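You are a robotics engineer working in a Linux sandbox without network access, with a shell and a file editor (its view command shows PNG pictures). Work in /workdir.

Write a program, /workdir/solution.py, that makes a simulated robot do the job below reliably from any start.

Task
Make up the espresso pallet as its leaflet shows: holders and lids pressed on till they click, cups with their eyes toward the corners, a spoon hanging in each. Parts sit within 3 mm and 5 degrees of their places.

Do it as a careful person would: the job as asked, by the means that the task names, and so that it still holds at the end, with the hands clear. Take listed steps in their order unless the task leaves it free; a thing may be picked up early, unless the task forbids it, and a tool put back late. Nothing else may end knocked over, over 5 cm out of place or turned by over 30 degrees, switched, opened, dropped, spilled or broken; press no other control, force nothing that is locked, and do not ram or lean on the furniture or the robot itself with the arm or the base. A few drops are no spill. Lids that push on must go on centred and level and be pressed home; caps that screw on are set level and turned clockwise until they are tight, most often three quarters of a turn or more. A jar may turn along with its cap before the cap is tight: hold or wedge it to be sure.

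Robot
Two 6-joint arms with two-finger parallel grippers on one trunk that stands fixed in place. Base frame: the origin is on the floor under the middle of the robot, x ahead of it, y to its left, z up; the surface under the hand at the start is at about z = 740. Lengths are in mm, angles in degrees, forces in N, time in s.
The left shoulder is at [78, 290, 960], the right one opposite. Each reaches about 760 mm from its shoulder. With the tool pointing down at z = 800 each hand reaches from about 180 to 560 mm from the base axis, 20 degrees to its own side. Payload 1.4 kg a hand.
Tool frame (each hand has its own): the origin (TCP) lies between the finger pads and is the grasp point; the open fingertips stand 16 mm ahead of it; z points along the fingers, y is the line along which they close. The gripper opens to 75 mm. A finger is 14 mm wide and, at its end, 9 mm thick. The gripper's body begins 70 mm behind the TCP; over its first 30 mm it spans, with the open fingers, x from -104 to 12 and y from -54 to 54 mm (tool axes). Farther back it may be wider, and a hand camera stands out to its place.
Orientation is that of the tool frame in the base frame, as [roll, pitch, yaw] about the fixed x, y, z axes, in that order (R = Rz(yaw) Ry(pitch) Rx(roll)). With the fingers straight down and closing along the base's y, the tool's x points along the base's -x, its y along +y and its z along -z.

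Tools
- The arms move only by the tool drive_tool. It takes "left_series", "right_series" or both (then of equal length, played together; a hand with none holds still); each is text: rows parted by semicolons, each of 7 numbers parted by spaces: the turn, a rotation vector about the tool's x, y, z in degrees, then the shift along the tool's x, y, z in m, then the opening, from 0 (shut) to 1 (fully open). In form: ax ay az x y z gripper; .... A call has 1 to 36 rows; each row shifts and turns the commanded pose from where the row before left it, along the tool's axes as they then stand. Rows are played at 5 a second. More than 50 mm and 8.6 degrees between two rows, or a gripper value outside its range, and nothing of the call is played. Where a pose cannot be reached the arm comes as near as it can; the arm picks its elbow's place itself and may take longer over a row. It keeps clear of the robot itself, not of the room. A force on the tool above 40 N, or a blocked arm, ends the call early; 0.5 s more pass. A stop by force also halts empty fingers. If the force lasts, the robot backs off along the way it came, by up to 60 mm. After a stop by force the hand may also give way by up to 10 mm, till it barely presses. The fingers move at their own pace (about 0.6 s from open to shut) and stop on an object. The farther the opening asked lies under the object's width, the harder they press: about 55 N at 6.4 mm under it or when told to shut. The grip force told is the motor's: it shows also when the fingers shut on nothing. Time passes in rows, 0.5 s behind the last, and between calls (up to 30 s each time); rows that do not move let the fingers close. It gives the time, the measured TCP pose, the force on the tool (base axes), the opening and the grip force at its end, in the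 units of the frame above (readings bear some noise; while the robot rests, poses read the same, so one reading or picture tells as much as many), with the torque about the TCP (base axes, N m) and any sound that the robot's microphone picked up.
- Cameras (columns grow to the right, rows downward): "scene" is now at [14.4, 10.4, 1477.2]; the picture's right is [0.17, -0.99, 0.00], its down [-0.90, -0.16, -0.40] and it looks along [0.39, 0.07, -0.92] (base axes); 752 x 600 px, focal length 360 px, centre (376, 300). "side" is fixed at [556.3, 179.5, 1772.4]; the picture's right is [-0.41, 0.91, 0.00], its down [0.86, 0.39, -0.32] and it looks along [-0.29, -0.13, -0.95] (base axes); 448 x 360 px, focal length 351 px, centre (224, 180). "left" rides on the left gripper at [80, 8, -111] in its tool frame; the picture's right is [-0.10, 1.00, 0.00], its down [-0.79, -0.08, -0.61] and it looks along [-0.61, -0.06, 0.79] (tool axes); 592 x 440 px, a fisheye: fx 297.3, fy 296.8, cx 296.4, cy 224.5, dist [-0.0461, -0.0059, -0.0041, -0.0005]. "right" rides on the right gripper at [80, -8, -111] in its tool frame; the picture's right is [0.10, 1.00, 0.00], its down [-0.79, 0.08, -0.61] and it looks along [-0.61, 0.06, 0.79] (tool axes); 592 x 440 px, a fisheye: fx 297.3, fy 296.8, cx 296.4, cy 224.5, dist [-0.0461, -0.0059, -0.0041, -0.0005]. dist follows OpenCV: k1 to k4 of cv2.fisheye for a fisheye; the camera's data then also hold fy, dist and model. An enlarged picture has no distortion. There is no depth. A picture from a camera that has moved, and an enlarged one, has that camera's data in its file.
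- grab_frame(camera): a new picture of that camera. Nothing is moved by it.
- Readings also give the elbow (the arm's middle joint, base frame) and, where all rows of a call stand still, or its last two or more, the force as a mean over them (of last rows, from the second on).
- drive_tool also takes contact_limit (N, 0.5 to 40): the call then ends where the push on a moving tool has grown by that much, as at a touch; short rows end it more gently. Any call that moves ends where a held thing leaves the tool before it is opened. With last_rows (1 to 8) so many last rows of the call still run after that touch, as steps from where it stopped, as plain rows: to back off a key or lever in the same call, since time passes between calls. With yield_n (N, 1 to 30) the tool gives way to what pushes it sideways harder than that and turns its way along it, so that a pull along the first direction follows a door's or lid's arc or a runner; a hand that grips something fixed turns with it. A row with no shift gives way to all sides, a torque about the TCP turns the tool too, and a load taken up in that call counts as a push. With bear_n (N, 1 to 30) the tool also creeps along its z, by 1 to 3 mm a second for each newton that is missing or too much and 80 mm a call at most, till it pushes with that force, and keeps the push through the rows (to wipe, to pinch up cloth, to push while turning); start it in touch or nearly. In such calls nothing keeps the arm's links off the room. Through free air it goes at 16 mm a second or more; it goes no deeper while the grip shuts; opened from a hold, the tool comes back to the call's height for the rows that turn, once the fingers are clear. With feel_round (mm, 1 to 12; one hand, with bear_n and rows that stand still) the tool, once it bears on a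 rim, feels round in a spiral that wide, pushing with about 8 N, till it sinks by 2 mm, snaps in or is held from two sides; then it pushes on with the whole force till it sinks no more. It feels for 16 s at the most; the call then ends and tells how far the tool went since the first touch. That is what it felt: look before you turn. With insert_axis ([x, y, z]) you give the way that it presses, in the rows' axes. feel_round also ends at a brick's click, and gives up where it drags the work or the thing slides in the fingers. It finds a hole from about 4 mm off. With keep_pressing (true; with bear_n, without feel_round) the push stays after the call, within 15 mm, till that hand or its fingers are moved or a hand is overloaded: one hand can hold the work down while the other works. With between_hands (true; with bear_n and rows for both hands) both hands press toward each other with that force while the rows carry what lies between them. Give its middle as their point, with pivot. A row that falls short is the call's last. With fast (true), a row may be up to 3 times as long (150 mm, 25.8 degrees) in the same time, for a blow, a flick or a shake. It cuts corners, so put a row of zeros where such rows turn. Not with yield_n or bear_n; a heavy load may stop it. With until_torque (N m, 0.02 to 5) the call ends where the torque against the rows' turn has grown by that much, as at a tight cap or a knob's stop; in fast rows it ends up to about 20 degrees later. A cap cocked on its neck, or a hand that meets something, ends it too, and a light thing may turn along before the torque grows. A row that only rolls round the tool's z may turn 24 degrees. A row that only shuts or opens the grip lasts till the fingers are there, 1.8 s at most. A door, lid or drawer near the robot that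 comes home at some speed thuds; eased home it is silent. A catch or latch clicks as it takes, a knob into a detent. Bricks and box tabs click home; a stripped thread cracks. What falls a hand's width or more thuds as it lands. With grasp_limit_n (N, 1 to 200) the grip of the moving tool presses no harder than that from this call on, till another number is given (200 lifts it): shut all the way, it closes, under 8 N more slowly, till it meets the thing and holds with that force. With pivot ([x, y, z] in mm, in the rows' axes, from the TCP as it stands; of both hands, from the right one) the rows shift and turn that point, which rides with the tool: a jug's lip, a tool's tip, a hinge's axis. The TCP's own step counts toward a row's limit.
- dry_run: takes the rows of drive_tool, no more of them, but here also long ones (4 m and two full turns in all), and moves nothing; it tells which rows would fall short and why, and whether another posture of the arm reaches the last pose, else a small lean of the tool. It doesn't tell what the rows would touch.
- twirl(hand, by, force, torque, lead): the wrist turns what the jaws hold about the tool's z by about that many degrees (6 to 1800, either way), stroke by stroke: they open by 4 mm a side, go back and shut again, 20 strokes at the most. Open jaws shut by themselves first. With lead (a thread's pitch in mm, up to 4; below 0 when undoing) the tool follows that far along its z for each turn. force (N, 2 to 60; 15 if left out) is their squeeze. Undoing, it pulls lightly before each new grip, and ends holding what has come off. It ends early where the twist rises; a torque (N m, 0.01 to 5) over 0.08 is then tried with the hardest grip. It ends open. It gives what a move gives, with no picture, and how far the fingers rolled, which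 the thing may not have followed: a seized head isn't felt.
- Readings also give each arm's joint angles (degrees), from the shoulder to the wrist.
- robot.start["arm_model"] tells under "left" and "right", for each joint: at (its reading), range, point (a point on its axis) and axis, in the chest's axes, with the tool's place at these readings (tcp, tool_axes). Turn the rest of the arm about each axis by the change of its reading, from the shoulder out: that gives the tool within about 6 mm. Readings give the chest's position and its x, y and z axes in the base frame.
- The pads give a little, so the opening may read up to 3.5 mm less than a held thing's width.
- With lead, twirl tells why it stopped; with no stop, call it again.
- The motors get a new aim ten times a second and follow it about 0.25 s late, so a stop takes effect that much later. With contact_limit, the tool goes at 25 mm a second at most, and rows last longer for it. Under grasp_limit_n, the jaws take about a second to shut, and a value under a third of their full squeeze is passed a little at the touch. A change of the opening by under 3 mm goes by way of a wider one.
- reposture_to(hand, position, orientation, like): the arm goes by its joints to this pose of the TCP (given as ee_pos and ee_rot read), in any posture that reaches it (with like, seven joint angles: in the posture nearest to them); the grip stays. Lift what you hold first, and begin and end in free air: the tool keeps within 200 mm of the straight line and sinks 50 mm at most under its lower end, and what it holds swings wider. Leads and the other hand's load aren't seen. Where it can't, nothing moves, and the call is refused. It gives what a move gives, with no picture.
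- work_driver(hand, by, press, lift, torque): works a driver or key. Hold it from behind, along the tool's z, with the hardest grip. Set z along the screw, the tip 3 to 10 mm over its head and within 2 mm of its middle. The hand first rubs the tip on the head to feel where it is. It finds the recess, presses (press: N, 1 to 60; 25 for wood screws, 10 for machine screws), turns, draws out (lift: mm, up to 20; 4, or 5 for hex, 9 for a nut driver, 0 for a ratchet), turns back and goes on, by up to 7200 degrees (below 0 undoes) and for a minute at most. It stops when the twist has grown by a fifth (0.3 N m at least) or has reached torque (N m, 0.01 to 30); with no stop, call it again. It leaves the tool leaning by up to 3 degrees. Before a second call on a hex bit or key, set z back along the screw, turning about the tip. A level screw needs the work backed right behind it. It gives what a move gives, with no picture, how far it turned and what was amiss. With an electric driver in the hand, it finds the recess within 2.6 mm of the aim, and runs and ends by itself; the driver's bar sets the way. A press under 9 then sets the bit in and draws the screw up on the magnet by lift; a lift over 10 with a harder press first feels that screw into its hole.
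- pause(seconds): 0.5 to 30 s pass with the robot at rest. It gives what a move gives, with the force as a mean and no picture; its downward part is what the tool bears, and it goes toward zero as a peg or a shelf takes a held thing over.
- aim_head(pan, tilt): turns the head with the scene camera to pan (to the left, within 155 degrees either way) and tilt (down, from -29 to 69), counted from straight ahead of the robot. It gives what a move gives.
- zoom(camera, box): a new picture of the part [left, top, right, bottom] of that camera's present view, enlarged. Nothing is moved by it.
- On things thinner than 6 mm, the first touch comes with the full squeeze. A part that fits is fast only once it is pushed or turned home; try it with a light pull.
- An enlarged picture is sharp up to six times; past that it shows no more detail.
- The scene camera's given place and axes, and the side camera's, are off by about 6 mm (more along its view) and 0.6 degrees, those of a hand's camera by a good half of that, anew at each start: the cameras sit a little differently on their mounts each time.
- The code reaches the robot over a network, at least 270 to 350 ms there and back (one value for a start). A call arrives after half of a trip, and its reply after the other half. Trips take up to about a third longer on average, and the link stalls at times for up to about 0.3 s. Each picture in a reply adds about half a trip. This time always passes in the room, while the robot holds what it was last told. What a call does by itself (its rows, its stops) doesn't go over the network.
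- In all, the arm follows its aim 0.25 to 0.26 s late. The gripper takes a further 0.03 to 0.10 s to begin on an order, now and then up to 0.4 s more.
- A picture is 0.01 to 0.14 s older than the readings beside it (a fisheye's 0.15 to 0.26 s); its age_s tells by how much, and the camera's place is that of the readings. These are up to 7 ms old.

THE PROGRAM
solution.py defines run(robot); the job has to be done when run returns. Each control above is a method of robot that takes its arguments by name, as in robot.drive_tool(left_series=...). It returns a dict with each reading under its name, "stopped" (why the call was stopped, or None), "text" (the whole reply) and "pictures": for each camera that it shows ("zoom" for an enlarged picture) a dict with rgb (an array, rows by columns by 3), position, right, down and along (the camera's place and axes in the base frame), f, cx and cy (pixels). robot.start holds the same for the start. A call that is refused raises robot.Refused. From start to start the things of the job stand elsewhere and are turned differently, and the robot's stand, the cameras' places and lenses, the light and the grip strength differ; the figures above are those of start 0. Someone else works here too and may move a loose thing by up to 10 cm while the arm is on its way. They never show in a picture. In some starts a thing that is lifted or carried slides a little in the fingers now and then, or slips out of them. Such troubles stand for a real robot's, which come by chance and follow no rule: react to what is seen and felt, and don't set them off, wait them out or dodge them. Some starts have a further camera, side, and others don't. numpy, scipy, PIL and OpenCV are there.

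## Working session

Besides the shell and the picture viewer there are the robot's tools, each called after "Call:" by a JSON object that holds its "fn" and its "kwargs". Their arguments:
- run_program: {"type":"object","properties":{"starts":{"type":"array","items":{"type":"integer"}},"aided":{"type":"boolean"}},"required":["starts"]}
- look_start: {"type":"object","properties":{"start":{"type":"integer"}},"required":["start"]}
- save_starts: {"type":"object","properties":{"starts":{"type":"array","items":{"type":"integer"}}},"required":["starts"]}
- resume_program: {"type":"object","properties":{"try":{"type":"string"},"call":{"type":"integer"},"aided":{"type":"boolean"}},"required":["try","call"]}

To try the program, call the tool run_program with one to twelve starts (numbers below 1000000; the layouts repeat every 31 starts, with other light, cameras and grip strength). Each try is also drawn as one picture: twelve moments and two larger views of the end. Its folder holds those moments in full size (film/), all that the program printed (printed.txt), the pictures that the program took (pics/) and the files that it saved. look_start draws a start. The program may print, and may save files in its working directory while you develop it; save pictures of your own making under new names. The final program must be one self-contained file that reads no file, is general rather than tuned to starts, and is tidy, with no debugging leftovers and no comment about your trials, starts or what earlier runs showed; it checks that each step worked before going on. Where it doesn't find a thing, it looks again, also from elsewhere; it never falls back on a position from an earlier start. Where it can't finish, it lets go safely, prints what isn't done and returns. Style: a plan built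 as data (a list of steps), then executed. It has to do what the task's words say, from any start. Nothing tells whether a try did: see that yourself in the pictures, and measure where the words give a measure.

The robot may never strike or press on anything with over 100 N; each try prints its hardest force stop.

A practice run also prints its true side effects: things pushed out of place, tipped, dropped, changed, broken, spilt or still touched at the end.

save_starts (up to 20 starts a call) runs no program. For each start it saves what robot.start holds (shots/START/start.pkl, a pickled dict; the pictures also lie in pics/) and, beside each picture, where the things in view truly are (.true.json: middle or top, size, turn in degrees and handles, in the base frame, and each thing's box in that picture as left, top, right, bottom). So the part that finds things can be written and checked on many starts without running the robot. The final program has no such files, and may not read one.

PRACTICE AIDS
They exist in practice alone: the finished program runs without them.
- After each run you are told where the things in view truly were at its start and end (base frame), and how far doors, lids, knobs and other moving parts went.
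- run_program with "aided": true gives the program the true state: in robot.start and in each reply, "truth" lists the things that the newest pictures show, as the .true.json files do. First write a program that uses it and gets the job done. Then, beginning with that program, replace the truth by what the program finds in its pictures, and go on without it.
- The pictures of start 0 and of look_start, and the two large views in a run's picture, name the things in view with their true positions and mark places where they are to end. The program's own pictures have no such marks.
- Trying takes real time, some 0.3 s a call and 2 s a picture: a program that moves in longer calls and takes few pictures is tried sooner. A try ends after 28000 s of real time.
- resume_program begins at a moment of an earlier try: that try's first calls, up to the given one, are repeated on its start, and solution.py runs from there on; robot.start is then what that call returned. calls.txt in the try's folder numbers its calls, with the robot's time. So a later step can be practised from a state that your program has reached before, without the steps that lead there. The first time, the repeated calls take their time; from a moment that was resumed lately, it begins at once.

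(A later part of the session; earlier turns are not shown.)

View /tmp/m.png

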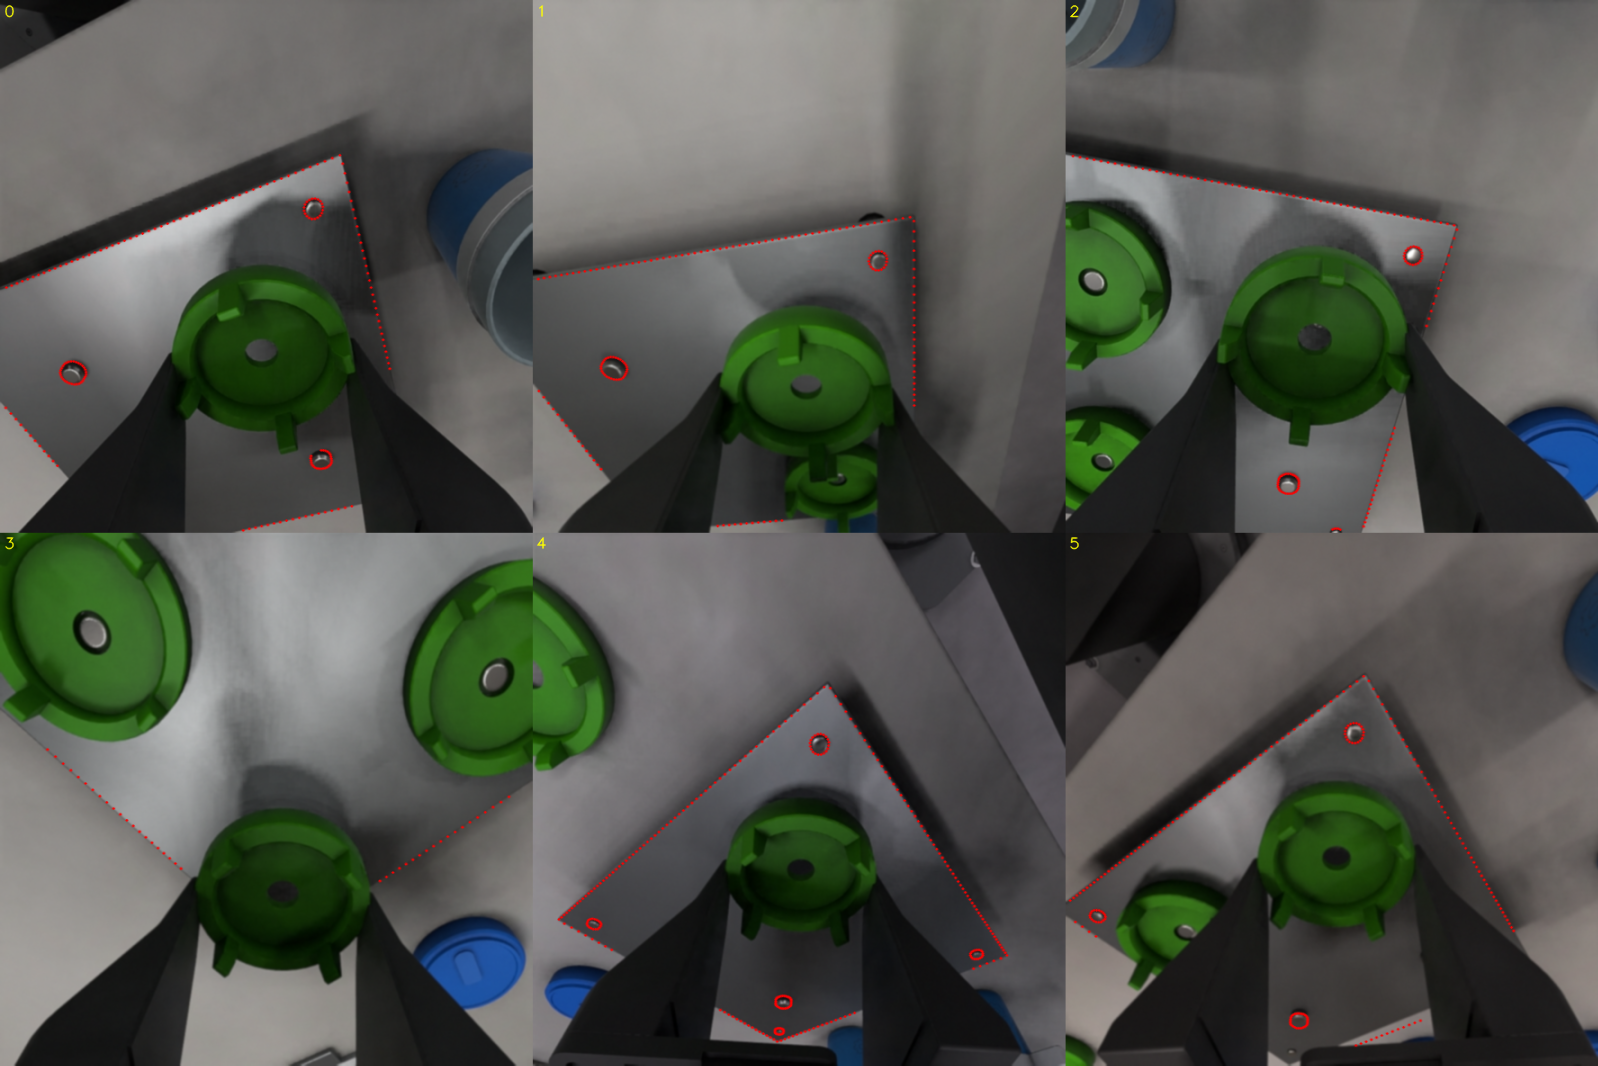

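```bash
cd /workdir && ls && wc -l src/* dev/* && cat src/a_geom.py src/b_vision.py
```

```text
dev
mosaic
pics
runs
shots
solution.py
src
start0
     103 src/a_geom.py
     280 src/b_vision.py
     154 src/c_parts.py
     269 src/d_arm.py
      78 src/e_find.py
      82 src/f_bench.py
     191 src/g_plan.py
     175 src/h_work.py
      77 dev/an1.py
      26 dev/an2.py
      19 dev/body.py
       4 dev/build.py
      25 dev/cam0.py
      24 dev/cam1.py
   72762 dev/cup.pkl
      19 dev/e1.py
      46 dev/e2.py
      27 dev/e3.py
      24 dev/e4.py
      39 dev/e5.py
      35 dev/e6.py
      15 dev/e_common.py
  104172 dev/holder.pkl
      76 dev/hooks.py
      36 dev/kin0.py
      10 dev/lf.py
      31 dev/lib.py
  109676 dev/lid.pkl
      11 dev/mont.py
      34 dev/mv0.py
      56 dev/ov.py
      23 dev/pl1.py
      31 dev/sh1.py
      18 dev/sh2.py
      36 dev/sh3.py
      60 dev/shape.py
       2 dev/show.py
      17 dev/sv1.py
       8 dev/sv2.py
      24 dev/t_plan.py
  288795 total
"""Makes up the espresso pallet: holders, cups, lids and spoons, in the leaflet's order.

Parts are found by fitting their outlines to the pictures. Every grasp and every placing is
aimed with the hand's own camera from close by, and is checked before the next step begins.
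Lengths are in mm, angles in degrees, poses are 4 x 4 matrices in the base frame.
"""
import functools
import itertools
import math
import re
from dataclasses import dataclass, field

import cv2
import numpy as np
from scipy.optimize import least_squares
from scipy.spatial import ConvexHull
from scipy.spatial.distance import cdist

cv2.setNumThreads(1)
inv = np.linalg.inv
norm = np.linalg.norm
SAME = np.eye(4)


class Trouble(Exception):
    """A step did not work as it should."""


# ---------------------------------------------------------------- poses

def shift(x=0.0, y=0.0, z=0.0):
    pose = SAME.copy()
    pose[:3, 3] = x, y, z
    return pose


def turn(axis, degrees):
    """A turn about the x (0), y (1) or z (2) axis."""
    c, s = math.cos(math.radians(degrees)), math.sin(math.radians(degrees))
    i, j = (axis + 1) % 3, (axis + 2) % 3
    pose = SAME.copy()
    pose[i, i], pose[i, j], pose[j, i], pose[j, j] = c, -s, s, c
    return pose


def standing(x, y, z, yaw=0.0):
    return shift(x, y, z) @ turn(2, yaw)


def from_twist(twist):
    """The pose made of a shift and a rotation vector."""
    pose = shift(*twist[:3])
    pose[:3, :3] = cv2.Rodrigues(np.radians(np.array(twist[3:6], float)))[0]
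    return pose


def to_twist(pose):
    r = pose[:3, :3]
    sines = np.array([r[2, 1] - r[1, 2], r[0, 2] - r[2, 0], r[1, 0] - r[0, 1]]) / 2
    angle = math.atan2(norm(sines), (np.trace(r) - 1) / 2)
    vector = cv2.Rodrigues(r.copy())[0].ravel() if angle > 3 else sines / np.sinc(angle / math.pi)
    return np.r_[pose[:3, 3], np.degrees(vector)]


def between(a, b, share):
    pose = a @ from_twist(to_twist(inv(a) @ b) * share)
    pose[:3, 3] = a[:3, 3] + share * (b[:3, 3] - a[:3, 3])
    return pose


def apply(pose, points):
    return np.asarray(points, float) @ pose[:3, :3].T + pose[:3, 3]


def unit(vectors):
    return vectors / (norm(vectors, axis=-1, keepdims=True) + 1e-12)


def wrap(angle, period=360.0):
    return (angle + period / 2) % period - period / 2


def bearing(vector):
    return math.degrees(math.atan2(vector[1], vector[0]))


def yaw_of(pose):
    return bearing(pose[:3, 0])


def tilt_of(pose):
    return math.degrees(math.acos(np.clip(pose[2, 2], -1, 1)))


def apart(a, b):
    """The level distance between two poses."""
    return norm(a[:2, 3] - b[:2, 3])


def raised(pose, height):
    return shift(z=height) @ pose


# ---------------------------------------------------------------- pictures and outline fitting

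class Solid:
    """A convex piece of a thing, or a flat mark on it.

    `cue` tells how its outline shows (see Picture.contrast); None gives no outline.
    Pieces of one `blend` run into each other unseen. `step` spaces the outline's samples.
    """

    def __init__(self, points, cue=None, blend=None, step=2.0, flat=False):
        self.points = np.asarray(points, float)
        self.cue, self.blend, self.step = cue, blend, step
        self.middle = self.points.mean(0)
        self.radius = norm(self.points - self.middle, axis=1).max()
        self.planes = None
        if not flat:
            planes = ConvexHull(self.points[::1 + len(self.points) // 130 * 2]).equations
            self.planes = planes[np.unique(planes.round(2), axis=0, return_index=True)[1]]

    def outline(self, eye):
        """Points along the outline seen from `eye`, and the outline's direction at each."""
        view = unit(self.middle - eye)
        across = unit(np.cross(view, np.eye(3)[np.argmin(abs(view))]))
        rays = self.points - eye
        flat = rays @ np.c_[across, np.cross(view, across)] * norm(self.middle - eye)
        flat /= np.maximum(rays @ view, 1.0)[:, None]
        ring = cv2.convexHull(flat.astype(np.float32), returnPoints=False).ravel()
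        ring = np.r_[ring, ring[0]]
        run = np.r_[0, np.cumsum(norm(np.diff(flat[ring], axis=0), axis=1))]
        count = max(6, int(run[-1] / self.step))
        at = (np.arange(count) + 0.5) * run[-1] / count
        k = np.clip(np.searchsorted(run, at) - 1, 0, len(ring) - 2)
        sides = self.points[ring[k + 1]] - self.points[ring[k]]
        share = (at - run[k]) / (run[k + 1] - run[k] + 1e-9)
        return self.points[ring[k]] + sides * share[:, None], unit(sides)

    def crossing(self, eye, points, margin):
        """How far toward each point (1 = at it) the ray from `eye` enters; inf for a miss."""
        rays = points - eye
        entry = np.full(len(points), np.inf)
        near = norm(np.cross(unit(rays), self.middle - eye), axis=1) < self.radius + margin + 1
        if near.any():
            slope = rays[near] @ self.planes[:, :3].T + 1e-12
            t = (margin - self.planes[:, 3] - self.planes[:, :3] @ eye) / slope
            first, last = np.where(slope < 0, t, 0).max(1), np.where(slope > 0, t, np.inf).min(1)
            entry[near] = np.where(first < last, first, np.inf)
        return entry

    def distance(self, points):
        return (points @ self.planes[:, :3].T + self.planes[:, 3]).max(1)


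def lathe(profile, x=0.0, y=0.0, count=61):
    """Points on a round body; the profile lists (radius, height)."""
    angles = np.arange(count) * 2 * math.pi / count
    return np.vstack([np.c_[x + r * np.cos(angles), y + r * np.sin(angles), np.full(count, z)]
                      for r, z in profile])


def box(xs, ys, zs):
    return np.array(list(itertools.product(xs, ys, zs)), float)


def placed(solids, pose=np.eye(4)):
    return [(solid, pose) for solid in solids]


def sample(image, pixels):
    return cv2.remap(image, np.ascontiguousarray(pixels, np.float32), None, cv2.INTER_LINEAR,
                     borderMode=cv2.BORDER_REPLICATE)


def silent(model):
    """The pieces as things in the way, with no outline of their own."""
    return [(Solid(solid.points), at) for solid, at in model if solid.planes is not None]


CUES = ('green', 'blue', 'dark', 'light', 'any')
SUM = np.ones(3, np.float32)


@dataclass
class Fit:
    """A pose found in a picture. `score` is the share of the outline in view that matched."""
    pose: np.ndarray
    score: float = 0.0
    matched: int = 0
    spread: np.ndarray = field(default_factory=lambda: np.full(6, np.inf))
    turned: float = 0.0             # how well the marks that show its turn matched


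class Picture:
    """A picture with its lens; `pose` is where the camera is taken to be."""

    def __init__(self, data):
        self.image = cv2.GaussianBlur(np.asarray(data['rgb'], np.float32), (0, 0), 0.7)
        self.grains, self.blanked = {}, False
        self.size = np.array(self.image.shape[1::-1])
        self.focal = np.array([data['f'], data.get('fy', data['f'])])
        self.centre = np.array([data['cx'], data['cy']]) - 0.5
        self.dist = data['dist'] if data.get('model') == 'fisheye' else None
        u, _, v = np.linalg.svd(np.array([data['right'], data['down'], data['along']], float).T)
        self.pose = shift(*data['position'])
        self.pose[:3, :3] = u @ v

    def bent(self, angle):
        return 1 + sum(k * angle ** (2 * i + 2) for i, k in enumerate(self.dist))

    def project(self, points):
        local = apply(inv(self.pose), points)
        if self.dist is None:
            scale = 1 / np.maximum(local[..., 2], 1e-3)
        else:
            radius = norm(local[..., :2], axis=-1) + 1e-9
            angle = np.minimum(np.arctan2(radius, local[..., 2]), 1.4)
            scale = angle * self.bent(angle) / radius
        return local[..., :2] * scale[..., None] * self.focal + self.centre

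    def on_level(self, pixels, z):
        """Where the pixels' rays meet the level plane at height z."""
        flat = (np.asarray(pixels, float) - self.centre) / self.focal
        if self.dist is not None:
            angle = radius = norm(flat, axis=-1, keepdims=True) + 1e-9
            for _ in range(8):
                angle = radius / self.bent(angle)
            flat = flat * np.tan(angle) / radius
        rays = np.concatenate([flat, np.ones_like(flat[..., :1])], -1) @ self.pose[:3, :3].T
        return self.pose[:3, 3] + rays * (z - self.pose[2, 3]) / np.minimum(rays[..., 2:], -1e-3)

    def shows(self, pixels, margin=3):
        u, v = np.moveaxis(abs(pixels - self.size / 2), -1, 0)
        inside = (u < self.size[0] / 2 - margin) & (v < self.size[1] / 2 - margin)
        if self.dist is not None:
            inside &= norm(pixels - self.centre, axis=-1) < 0.96 * self.focal[0]
        return inside

    def scale_at(self, point):
        """Pixels to the mm."""
        return self.focal[0] / norm(point - self.pose[:3, 3])

    @staticmethod
    def green(colours):
        r, g, b = np.moveaxis(colours, -1, 0)
        return (g - np.maximum(r, b)) / (g + 15)

    @staticmethod
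    def blue(colours):
        return (colours[..., 2] - colours[..., 0]) / (colours[..., 2] + 15)

    def contrast(self, inner, outer, cues):
        """From 0 to 1: how well the colours on an outline's two sides suit its cue."""
        inside, outside = inner @ SUM, outer @ SUM
        light = (inside - outside) / (np.maximum(inside, outside) + 45)
        green = self.green(inner) - self.green(outer)
        blue = self.blue(inner) - self.blue(outer)
        either = np.maximum(abs(light) / 0.1, abs(blue) / 0.25)
        return np.choose(cues, [green / 0.2, blue / 0.3, -light / 0.2, light / 0.1,
                                either]).clip(0, 1)

    def outline(self, model, pose, hiders=()):
        """The model's outline in view, in its own frame: points, directions, insides, cues."""
        eye = apply(inv(pose), self.pose[:3, 3])
        parts = []
        for index, (solid, at) in enumerate(model):
            if solid.cue:
                points, along = solid.outline(apply(inv(at), eye))
                same = [*apply(at, solid.middle), CUES.index(solid.cue), index]
                parts.append(np.c_[apply(at, points), along @ at[:3, :3].T, [same] * len(points)])
        rows = np.vstack(parts)
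        rows = rows[self.shows(self.project(apply(pose, rows[:, :3])))]
        points, owners = rows[:, :3], rows[:, 10].astype(int)
        seen = np.ones(len(rows), bool)
        front = 1 - 1 / norm(points - eye, axis=1)
        names = np.array([solid.blend for solid, _ in model], object)[owners]
        flat = np.array([solid.planes is None for solid, _ in model])[owners]
        for index, (solid, at) in enumerate(model):
            if solid.planes is not None:
                entry = solid.crossing(apply(inv(at), eye), apply(inv(at), points), -0.15)
                blends = (names == solid.blend) & (solid.blend is not None)
                seen &= (owners == index) | (blends & flat) | ~(entry < np.where(blends, np.inf, front))
        for solid, at in hiders:
            if solid.planes is not None:
                local = inv(at) @ pose
                seen &= solid.crossing(apply(local, eye), apply(local, points), 1.5) > 1
        return points[seen], rows[seen, 3:6], rows[seen, 6:9], rows[seen, 9].astype(int)

    def normals(self, pose, points, along, insides):
        """The outline's pixels and its outward normals there."""
        pixels = self.project(apply(pose, points))
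        normals = unit(self.project(apply(pose, points + 0.2 * along)) - pixels)[:, ::-1] * [1, -1]
        outward = np.sum(normals * (pixels - self.project(apply(pose, insides))), 1)
        return pixels, normals * np.where(outward < 0, -1, 1)[:, None]

    def blank(self, solid):
        """Wipes out a thing that stands in front of the camera, so that its edges do not count."""
        mask = np.zeros(self.image.shape[:2], np.uint8)
        cv2.fillConvexPoly(mask, cv2.convexHull(self.project(solid.points).astype(np.int32)), 1)
        self.blanked = cv2.dilate(mask, np.ones((9, 9))) > 0

    def grain(self, blur):
        """The edges' direction at each pixel, as cosine and sine of twice its angle."""
        if blur not in self.grains:
            level = np.log(self.image + 15)
            gx, gy = (cv2.Sobel(level, -1, i, 1 - i) / 8 for i in (1, 0))
            sums = np.dstack([(gx * gx - gy * gy) @ SUM, 2 * gx * gy @ SUM, (gx * gx + gy * gy) @ SUM])
            sums[self.blanked] = 0
            sums = cv2.GaussianBlur(sums, (0, 0), blur)
            self.grains[blur] = sums[..., :2] / (sums[..., 2:] + 0.0001 / blur)
        return self.grains[blur]

    def scan(self, model, pose, offsets, hiders=(), gap=1.5, samples=110):
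        """How well the outline fits with the model shifted by each offset (base axes)."""
        points, along, insides, cues = self.outline(model, pose, hiders)
        if len(points) < 8:
            return np.zeros(len(offsets))
        keep = np.unique(np.linspace(0, len(points) - 1, samples).astype(int))
        normals = self.normals(pose, points[keep], along[keep], insides[keep])[1]
        plain = cues[keep] == CUES.index('any')
        x, y = normals[plain].T
        scores = np.zeros(len(offsets))
        for i in range(0, len(offsets), 500):
            pixels = self.project(apply(pose, points[keep]) + offsets[i:i + 500, None])
            fits = np.zeros(pixels.shape[:2])
            if plain.any():
                grain = sample(self.grain(round(gap * 1.5) / 2), pixels[:, plain])
                fits[:, plain] = grain[..., 0] * (x * x - y * y) + grain[..., 1] * 2 * x * y
            if not plain.all():
                sides = [sample(self.image, (pixels + k * normals)[:, ~plain]) for k in (-gap, gap)]
                fits[:, ~plain] = self.contrast(*sides, cues[keep][~plain])
            scores[i:i + 500] = (fits * self.shows(pixels)).mean(1)
        return scores * len(points) / (len(points) + 8)

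    def edges(self, pixels, normals, cues, reach):
        """Along each normal: how far off the best edge lies, and how clear it is."""
        steps = np.arange(-round(2 * reach) - 5, round(2 * reach) + 6) / 2
        colours = sample(self.image, pixels[:, None] + normals[:, None] * steps[:, None])
        slope = norm(colours[:, 2:] - colours[:, :-2], axis=-1)[:, 2:-2]
        middle = slope[:, 1:-1]
        suits = self.contrast(colours[:, :-8], colours[:, 8:], cues[:, None])
        peaks = (middle >= slope[:, :-2]) & (middle >= slope[:, 2:])
        clear = peaks * suits * middle / (middle + 8)
        best = np.argmax(clear / (1 + 0.6 * (steps[4:-4] / reach) ** 2), 1)
        rows = np.arange(len(best))
        a, b, c = (slope[rows, best + i] for i in range(3))
        return steps[4:-4][best] + (0.25 * (a - c) / (a - 2 * b + c - 1e-6)).clip(-0.3, 0.3), \
            clear[rows, best]

    def fit(self, model, guess, doubt, hiders=(), reach=4.0, frame=None):
        """The pose near `guess` at which the model's outline lies on the picture's edges.

        `doubt` gives the guess's uncertainty along and about the axes of `frame`.
        """
        frame = shift(*guess[:3, 3]) if frame is None else frame
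        twist, prior = np.zeros(6), np.diag(1 / np.square(np.array(doubt, float)))
        scale, local = self.scale_at(frame[:3, 3]), inv(frame) @ guess

        def pose_at(t):
            return frame @ from_twist(t) @ local

        last = max(2.5, 0.9 * scale)
        for width in np.geomspace(max(reach * scale, last), last, 4):
            pose = pose_at(twist)
            points, along, insides, cues = self.outline(model, pose, hiders)
            if len(points) < 12:
                return Fit(guess)
            pixels, normals = self.normals(pose, points, along, insides)
            gaps, clear = self.edges(pixels, normals, cues, width)
            slopes = np.stack([np.sum((self.project(apply(pose_at(twist + d), points)) - pixels)
                                      * normals, 1) / 0.01 for d in np.eye(6) * 0.01], 1)
            step = np.zeros(6)
            for soft in np.geomspace(width, width / 3.5, 6):
                weights = clear * (clear > 0.15) / (1 + ((gaps - slopes @ step) / soft) ** 2) ** 2
                weight = slopes.T * weights @ slopes / (2 * soft) ** 2
                pull = slopes.T * weights @ gaps / (2 * soft) ** 2
                step = np.linalg.solve(weight + prior, pull - prior @ twist)
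            twist = twist + step
        good = (clear > 0.15) & (abs(gaps - slopes @ step) < last / 2)
        return Fit(pose_at(twist), good.mean(), good.sum(), np.sqrt(np.diag(inv(weight + prior))))
```

```bash
cd /workdir && cat src/c_parts.py src/d_arm.py
```

```text
# ---------------------------------------------------------------- the parts' shapes
# A part's frame lies in the middle of its underside, x toward its eye or tab. A spoon's
# lies in the middle of its bowl, x across the bowl's flat. The plate's lies on its top.

TABLE = 740.0
PLATE_TOP = TABLE + 27.0
STUD = 43.0                         # from the plate's middle lines
HOLDER_FLOOR = 4.5
LID_SEAT = 68.0                     # a lid's lower edge over the cup's foot
EYE = shift(36.2, 0, 63.8)          # the mouth of the slot, in the cup's frame
HANG = 13.0                         # a hanging bowl's middle over the slot's mouth
SPOON_TIP = 67.5                    # under the bowl's middle
RACK_SLOTS = [shift(0, y, 62.0 + HANG) for y in (-57, -19, 19, 57)]
SIGNS = list(itertools.product((1, -1), repeat=2))

HOLDER_RING = placed([Solid(lathe([(28.5, 0), (28.5, 11.4)]), 'green', 'holder')])
HOLDER_LINES = placed([Solid(lathe([(22.95, 11.7)]), 'any', 'holder', flat=True),
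                       Solid(lathe([(5.5, HOLDER_FLOOR)]), 'any', 'holder', 1, flat=True)])
PRONG = Solid(np.r_[box((23, 28.5), (-2.9, 2.9), (11.3,)), box((22.6,), (-2.9, 2.9), (20,)),
                    box((25, 27.2), (-2.9, 2.9), (24.9,))], 'green', 'holder', 1.5)
PRONGS = [(PRONG, turn(2, 90 * k)) for k in range(4)]

CUP_BODY = placed([
    Solid(lathe([(19.4, 3), (23.5, 52.7)]), 'blue'),
    Solid(lathe([(24.45, 52.7), (25.4, 63.8)]), 'any', step=3),
    Solid(lathe([(24.4, 63.8), (25.5, 78)]), 'any', step=3),
    Solid(lathe([(23.9, 78.1)]), 'dark', flat=True)])
CUP_EYE = placed([
    Solid(np.r_[box((22, 40.8), (-7.8, 7.8), (52, 63.8)), box((41.8,), (-6.8, 6.8), (52, 63.8))],
          'any', step=1.2),
    Solid(box((33.9, 38.5), (-4.7, 4.7), (63.9,)), 'dark', step=0.8, flat=True)])

LID_BODY = placed([Solid(lathe([(29, 0), (29, 11), (27.5, 12.3)]), 'blue', 'lid'),
                   Solid(lathe([(25.6, 11), (25.6, 14.5)]), 'blue', 'lid')])
LID_TAB = placed([Solid(np.r_[lathe([(2, 15.3)], -1.5, 3.5, 9), lathe([(2, 15.3)], -1.5, -3.5, 9),
                              lathe([(5.5, 15.3)], 16, 0, 21)], 'light', step=1, flat=True)])

BOWL = Solid(np.vstack([lathe([(math.cos(a), math.sin(a))], count=16)
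                        for a in np.linspace(-1.45, 1.45, 19)]) * [2.5, 9.9, 15.1],
             'any', 'spoon', 1.2)
HANDLE = Solid(np.vstack([box((-0.8, 0.8), (-w, w), (z,)) for w, z in
                          ((1.8, -14), (3.2, -54), (2.9, -61), (0.6, -SPOON_TIP))]),
               'any', 'spoon', 1.2)

RACK_FRAME = placed([
    Solid(box((-10.5, 10.5), (-76, 76), (50, 62)), 'any', step=5),
    Solid(box((-16, 16), (-82, 82), (0, 5.5)), 'any', step=5),
    Solid(box((-31, 31), (-70, 70), (0, 3.5)), 'dark', step=5),
    *(Solid(box((-12, 12), (76 * s, 81.5 * s), (5.5, 62)), 'any', step=5) for s in (1, -1))])

PLATE_SHEET = placed([Solid(box((-85, 85), (-85, 85), (-2.5, 0)), 'any', step=4)])
STUD_HEAD = Solid(lathe([(4.5, 0), (4.5, 2.6), (3.1, 4)], count=24), 'any', step=1.5)
SCREW_HEAD = Solid(lathe([(3.5, 0), (3.3, 1.5)], count=16), 'any', step=2)
PLATE_HEADS = [(head, shift(i * at, j * at)) for i, j in SIGNS
               for head, at in ((STUD_HEAD, STUD), (SCREW_HEAD, 73))]


LEAFLET_SHEET = [(Solid(box((0, 2), (-214, 214), (0, 304)), 'light', step=10), turn(1, 30))]
LEAFLET_STAND = placed([Solid(np.r_[box((-8, 170), (-222, 222), (0,)),
                                    box((146, 170), (-222, 222), (268,))])])
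BOARD_EDGE = np.array([150.0, 860.0])                       # x and z; the board carries the arms
BOARD = placed([Solid(box((-80, BOARD_EDGE[0] + 6), (-450, 450), (790, BOARD_EDGE[1])))])


@dataclass(eq=False)
class Kind:
    """What parts of one sort have in common."""
    name: str
    body: list                      # the pieces that show where it is
    marks: list                     # the pieces that show how it is turned
    bulk: list                      # plain shapes round it, to keep clear of
    period: float                   # the turn after which it looks the same
    middle: float                   # the height of its middle
    radius: float                   # of a ball round that middle
    count: int = 4
    foot: float = TABLE             # the height of its frame when it stands on the table
    width: float = 0.0              # across the grip
    tips: float = 0.0               # how far down the fingertips go to grip it
    rough: list = None              # the pieces to search the bench for, if not the body
    lines: list = ()                # more of its edges, for the last touch to a fit

    def __post_init__(self):
        self.model = self.body + self.marks
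        self.whole = self.model + list(self.lines)
        self.marks_alone = silent(self.body) + self.marks
        self.skin = np.vstack([apply(at, solid.points[::1 + len(solid.points) // 70])
                               for solid, at in self.bulk])


HOLDER = Kind('holder', HOLDER_RING, PRONGS, placed([Solid(lathe([(28.5, 0), (28.5, 25)], count=20))]),
              period=90, middle=10, radius=33, width=57, tips=3.5, lines=HOLDER_LINES)
CUP = Kind('cup', CUP_BODY, CUP_EYE,
           placed([Solid(lathe([(19.5, 0), (25.6, 60), (25.6, 78)], count=20)), CUP_EYE[0][0]]),
           period=360, middle=45, radius=50, width=51, tips=56)
LID = Kind('lid', LID_BODY, LID_TAB, placed([Solid(lathe([(29, 0), (29, 12), (25.6, 15.5)], count=20))]),
           period=360, middle=8, radius=31, width=58, tips=3)
SPOON = Kind('spoon', placed([BOWL, HANDLE]), [], placed([BOWL, HANDLE]),
             period=180, middle=-26, radius=43, width=19.8, tips=-7)
RACK = Kind('rack', RACK_FRAME + [(solid, at) for at in RACK_SLOTS for solid in (BOWL, HANDLE)], [],
            RACK_FRAME, period=180, middle=45, radius=95, count=1,
            rough=[(Solid(BOWL.points, 'dark', step=4), at) for at in RACK_SLOTS] + RACK_FRAME[:3])
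PLATE = Kind('plate', PLATE_SHEET + PLATE_HEADS, [],
             placed([Solid(box((-85, 85), (-85, 85), (-27, 0)))]) + PLATE_HEADS[::2],
             period=90, middle=0, radius=120, count=1, foot=PLATE_TOP, rough=PLATE_SHEET)
LEAFLET = Kind('leaflet', LEAFLET_SHEET, [], LEAFLET_STAND, period=360, middle=130, radius=300, count=1)


class Part:
    """A thing on the bench. It moves with its `base`, a part or an arm, if it has one."""

    def __init__(self, kind, pose, base=None):
        self.kind, self.done = kind, False
        self.rest(pose, base)

    def rest(self, pose, base):
        self.base = base
        self.offset = pose if base is None else inv(base.pose) @ pose

    @property
    def pose(self):
        return self.offset if self.base is None else self.base.pose @ self.offset

    @pose.setter
    def pose(self, pose):
        self.rest(pose, self.base)

    @property
    def root(self):
        return self.base.root if isinstance(self.base, Part) else self

    @property
    def middle(self):
        return apply(self.pose, [0, 0, self.kind.middle])


def moved(model, pose):
    return [(solid, pose @ at) for solid, at in model]


def bulk_of(parts):
    return [piece for part in parts for piece in moved(part.kind.bulk, part.pose)]


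def gaps(points, solids, enough=30.0):
    """How far each point is from the nearest of the solids, up to `enough`."""
    least = np.full(len(points), enough)
    middles = np.array([at[:3, :3] @ solid.middle + at[:3, 3] for solid, at in solids])
    nears = cdist(middles, points) < np.array([[solid.radius + enough] for solid, _ in solids])
    for i in np.flatnonzero(nears.any(1)):
        (solid, at), near = solids[i], nears[i]
        least[near] = np.minimum(least[near], solid.distance((points[near] - at[:3, 3]) @ at[:3, :3]))
    return least


# ---------------------------------------------------------------- the arms

SIDES = {'left': 1, 'right': -1}
SHOULDER = np.array([60.0, 300.0, 960.0])
UPPER_ARM, FOREARM, BEND, WRIST = 264.0, 252.24, 13.76, 74.0
WRIST_TO_TCP = np.array([44.2, 0.0, 166.3])
JOINT_RANGES = np.array([[-148, 173], [-88, 118], [BEND + 9, 175], [-88, 88], [2, 178], [-118, 118]])
ERROR_SIZES = np.array([1.5, 1.5, 1.5, 3, 3, 3, 12, 10, 4, 0.4, 0.4, 0.4])
VIEW_NOISE = np.array([1.2, 1.2, 1.2, 0.3, 0.3, 0.3])
DOWN = np.diag([-1.0, 1.0, -1.0, 1.0])
CAMERA_AT = np.array([80.0, 0.0, -111.0])
FULL_OPENING = 75.0
TIP = 20.0                          # how far the fingers reach beyond the TCP
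FINGER = [(16, -4.5, 6.5, 2.6), (2, -16.2, 7.3, 4.4), (-15, -27.2, 8.7, 6.8),
          (-40, -44, 9.5, 16.6), (-72, -80, 11, 24)]            # z, least x, most x, thickness
PALM = Solid(box((-104, 12), (-58, 58), (-105, -68)))


def finger_pieces(side):
    rings = [box((x0, x1), (-0.4 * side, (t - 0.4) * side), (z,)) for z, x0, x1, t in FINGER]
    return [Solid(np.r_[a, b], 'dark' if a[0, 2] > -20 else None, 'finger', 1.5)
            for a, b in zip(rings, rings[1:])]


FINGERS = {side: finger_pieces(side) for side in (1, -1)}
FINGER_SKIN = np.vstack([
    box(np.linspace(min(-7, np.interp(-z, [-16, 15, 72], [-4.5, -30, -85])), 7 + (16 - z) / 18, 6),
        (0, np.interp(-z, [-16, 15, 72], [8, 9, 22])), (z,)) for z in np.arange(TIP, -72, -7.0)])
HAND_SKIN = np.vstack([
    box(np.linspace(-104, 12, 9), np.linspace(-56, 56, 9), (-70, -100)),
    lathe([(45, z) for z in range(-120, -260, -25)], -44, 0, 14),
    CAMERA_AT + box((-20, 0, 20), (-26, -9, 9, 26), (-25, -5, 15)),
    box((25, 45), (-15, 15), (-115, -140))])


def hand_model(opening):
    return [(solid, shift(y=side * opening / 2)) for side in FINGERS for solid in FINGERS[side]] \
        + placed([PALM])


def hand_skin(opening):
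    """Points all over the hand, in the tool's frame."""
    finger = FINGER_SKIN + [0, opening / 2, 0]
    return np.vstack([finger, finger * [1, -1, 1], HAND_SKIN])


def hand_pose(point, heading=0.0, pitch=0.0):
    """Fingers down, the camera looking toward `heading`; `pitch` points the fingers ahead."""
    return standing(*point, heading) @ turn(1, -pitch) @ DOWN


def forward(side, q):
    return (standing(*SHOULDER * [1, side, 1], -side * q[0]) @ shift(x=20) @ turn(1, q[1])
            @ shift(z=UPPER_ARM) @ turn(1, q[2] - BEND) @ shift(z=FOREARM) @ turn(1, q[3] + BEND)
            @ shift(z=WRIST) @ turn(0, side * (90 - q[4])) @ turn(2, -side * q[5])
            @ shift(*WRIST_TO_TCP))


def inverse(side, pose):
    """The joint angles for a pose of the tool; the elbow is straight where it is too far."""
    x, y, z = pose[:3, 3] - pose[:3, :3] @ WRIST_TO_TCP - SHOULDER * [1, side, 1]
    swing = math.atan2(y, x)
    ahead = math.cos(swing) * pose[0, :3] + math.sin(swing) * pose[1, :3]
    aside = math.cos(swing) * pose[1, :3] - math.sin(swing) * pose[0, :3]
    dip = math.atan2(ahead[2], pose[2, 2]) % (2 * math.pi)
    out, up = math.hypot(x, y) - 20 - WRIST * math.sin(dip), z - WRIST * math.cos(dip)
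    cosine = (out ** 2 + up ** 2 - UPPER_ARM ** 2 - FOREARM ** 2) / (2 * UPPER_ARM * FOREARM)
    elbow = math.acos(max(-1, min(1, cosine)))
    shoulder = math.atan2(out, up) - math.atan2(FOREARM * math.sin(elbow),
                                                UPPER_ARM + FOREARM * math.cos(elbow))
    return np.degrees([-side * swing, shoulder, elbow, dip - shoulder - elbow,
                       side * math.asin(max(-1, min(1, aside[2]))),
                       -side * math.atan2(aside[0], aside[1])]) + [0, 0, BEND, -BEND, 90, 0]


def joint_room(q):
    return np.minimum(q - JOINT_RANGES[:, 0], JOINT_RANGES[:, 1] - q).min()


def body_room(side, pose):
    """How far the hand and wrist keep from the board and from the arm's own foot."""
    balls = apply(pose, [(0, 0, 0), (-44, 0, -85), (-44, 0, -154)])
    board = np.hypot(*np.maximum(balls[:, [0, 2]] - BOARD_EDGE, 0).T) - [20, 90, 115]
    foot = balls - SHOULDER * [1, side, 1]
    foot[:, 2] = np.maximum(foot[:, 2], 0)
    return min(board.min(), (norm(foot, axis=1) - [50, 140, 170]).min())


class Arm:
    """One arm. Poses are true ones: the readings are put right by what calibration found."""

    def __init__(self, robot, name):
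        self.robot, self.name, self.side = robot, name, SIDES[name]
        self.errors = np.zeros(12)          # joint offsets, shift of the base, turn of the camera
        self.take(robot.start)
        self.aim = self.read
        self.opening = self.width
        self.lens = Picture(robot.start['pictures'][name])
        self.given_mount = inv(self.read) @ self.lens.pose
        self.mount_shift = np.zeros(3)
        self.views = []                     # pairs of a reading and the camera's true pose
        self.load = None
        self.heard = []

    def take(self, reply):
        roll, pitch, yaw = reply[self.name + '_ee_rot']
        self.read = standing(*reply[self.name + '_ee_pos'], yaw) @ turn(1, pitch) @ turn(0, roll)
        self.width = reply[self.name + '_grip_width']
        self.push = reply[self.name + '_ft_force'][2]

    def corrected(self, read, errors):
        nominal = inverse(self.side, read)
        return (shift(*errors[6:9]) @ forward(self.side, nominal + errors[:6])
                @ inv(forward(self.side, nominal)) @ read)

    def mount(self, errors):
        """The camera in the tool's frame; it is turned about the fingertips, which it sees."""
        return (shift(z=8) @ from_twist([0, 0, 0, *errors[9:]]) @ shift(z=-8)
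                @ shift(*self.mount_shift) @ self.given_mount)

    @property
    def pose(self):
        return self.corrected(self.read, self.errors)

    def joints(self, pose):
        return inverse(self.side, shift(*-self.errors[6:9]) @ pose) - self.errors[:6]

    def as_read(self, pose):
        guess = forward(self.side, self.joints(pose))
        return guess @ inv(self.corrected(guess, self.errors)) @ pose

    def pose_of(self, q):
        return shift(*self.errors[6:9]) @ forward(self.side, q + self.errors[:6])

    def room(self, pose):
        """Degrees left to the nearest end of a joint; below 0 the pose is out of reach."""
        q = self.joints(pose)
        return min(joint_room(q), q[2] + self.errors[2] - JOINT_RANGES[2, 0])

    def body_room(self, pose):
        return body_room(self.side, forward(self.side, self.joints(pose)))

    def nearest(self, pose):
        """Joint angles well within their ranges that come near the pose."""
        return np.clip(self.joints(pose), JOINT_RANGES[:, 0] + 4, JOINT_RANGES[:, 1] - 4)

    def swing(self, start, end):
        """Poses on the way that the joints take from one pose to another."""
        a, b = self.nearest(start), self.nearest(end)
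        return [self.pose_of(q) for q in np.linspace(a, b, 2 + int(abs(b - a).max() / 4))]

    def reaches(self, pose):
        """Asks the robot whether its own body is in the way of that pose."""
        ahead = hand_pose((400, 200 * self.side, 950))
        aims = [self.as_read(p) for p in self.swing(self.pose, ahead)[::6] + [ahead]
                + self.swing(ahead, pose)[::6] + [pose]]
        rows = self.series(aims, 1000, 180)
        text = self.robot.dry_run(**{self.name + '_series': ';'.join(rows)})['text']
        return not re.search(rf'short: row [\d, ]*\b{len(rows)} ', text)

    def series(self, aims, mm, degrees):
        """The rows that lead through the aims."""
        rows, last = [], self.aim
        for aim in aims:
            whole, start = to_twist(inv(last) @ aim), last
            count = max(1, math.ceil(max(norm(whole[:3]) / mm, norm(whole[3:]) / degrees)))
            for i in range(1, count + 1):
                then = between(start, aim, i / count)
                step, last = to_twist(inv(last) @ then), then
                numbers = [*step[3:], *step[:3] / 1000, min(1, self.opening / FULL_OPENING)]
                rows.append(' '.join(f'{number:.6f}' for number in numbers))
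        return rows

    def drive(self, aims, mm=45.0, degrees=8.0, **options):
        """Plays a motion. Returns why it ended early, or None."""
        rows, start = self.series(aims, mm, degrees), self.aim
        self.aim = aims[-1]
        for i in range(0, len(rows), 36):
            reply = self.robot.drive_tool(**{self.name + '_series': ';'.join(rows[i:i + 36])}, **options)
            self.take(reply)
            self.heard += re.findall(r'heard: (.*)', reply['text'])
            reason = reply['stopped'] or ('out of reach' in reply['text'] and 'out of reach')
            if reason and "row's line" in reason:
                line = (self.aim - start)[:3, 3]
                self.aim = between(start, self.aim, (self.read - start)[:3, 3] @ line / (line @ line))
            elif reason:
                self.aim = self.read
            if reason:
                return reason
        return None

    def go(self, aims, mm=45.0, degrees=8.0):
        """Goes through free air and comes to rest."""
        reason = self.drive(aims + aims[-1:], mm, degrees)
        if reason:
            raise Trouble(f'the {self.name} arm was stopped: {reason}')

    def follow(self, poses):
        self.go([self.as_read(pose) for pose in poses])
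        if norm(to_twist(inv(self.aim) @ self.read)) > 8:
            self.aim = self.read
        self.settle(poses[-1], 5, tries=1)

    def lift(self, height):
        self.go([self.aim_for(raised(self.pose, height))], 10)

    def aim_for(self, pose):
        """The aim that brings the tool to a pose near by, given how it now trails."""
        return self.as_read(pose) @ inv(self.read) @ self.aim

    def settle(self, pose, within=1.0, tries=3, mm=12.0):
        """Goes to a pose near by, and makes up for what the soft joints leave undone."""
        for _ in range(tries):
            miss = to_twist(inv(self.pose) @ pose)
            if norm(miss[:3]) < within and norm(miss[3:]) < within:
                break
            self.go([self.aim_for(pose)], mm, 4.0)

    def set_opening(self, opening, **options):
        self.opening = opening
        return self.drive([self.aim], **options)

    def hiders(self):
        """The hand, as it stands in the camera's way."""
        return moved(hand_model(self.width), self.pose)

    def find_fingers(self, picture):
        """Learns where the camera sits, from the open fingers in its picture."""
        picture.pose = self.mount(self.errors)
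        fit = picture.fit(hand_model(self.width), np.eye(4), (4, 4, 4, 0.01, 0.01, 0.01), reach=6)
        picture.pose = self.pose @ inv(fit.pose) @ picture.pose
        return self.mount_shift - fit.pose[:3, 3], fit.score

    def calibrate(self, camera):
        """Takes in one more true pose of the camera, and finds the errors that suit them all."""
        self.views.append((self.read, camera))

        def misses(errors):
            mount = self.mount(errors)
            return np.concatenate([errors / ERROR_SIZES] + [
                to_twist(inv(self.corrected(read, errors)) @ seen @ inv(mount)) / VIEW_NOISE
                for read, seen in self.views])

        self.errors = least_squares(misses, self.errors, loss='soft_l1', f_scale=2, max_nfev=15).x

    def look(self, points=None, size=0.0):
        """A picture of the hand's camera: all of it, or enlarged round the points."""
        self.lens.pose = self.pose @ self.mount(self.errors)
        frame = None if points is None else frame_round(self.lens, points, size)
        if frame and frame[2] - frame[0] < 400:
            data = self.robot.zoom(camera=self.name, box=frame)['pictures']['zoom']
        else:
            data = self.robot.grab_frame(camera=self.name)['pictures'][self.name]
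        picture = Picture(data)
        self.read = picture.pose @ inv(self.given_mount)
        picture.pose = self.pose @ self.mount(self.errors)
        return picture


def frame_round(picture, points, size):
    """The square of the picture that shows the points with `size` mm to spare."""
    points = np.atleast_2d(points)
    pixels = picture.project(points)
    half = np.ptp(pixels, axis=0).max() / 2 + size * picture.scale_at(points.mean(0))
    half = np.clip(half, 50, picture.size.min() / 2)
    middle = np.clip((pixels.min(0) + pixels.max(0)) / 2, half, picture.size - half)
    return [int(value) for value in (*(middle - half), *(middle + half))]
```

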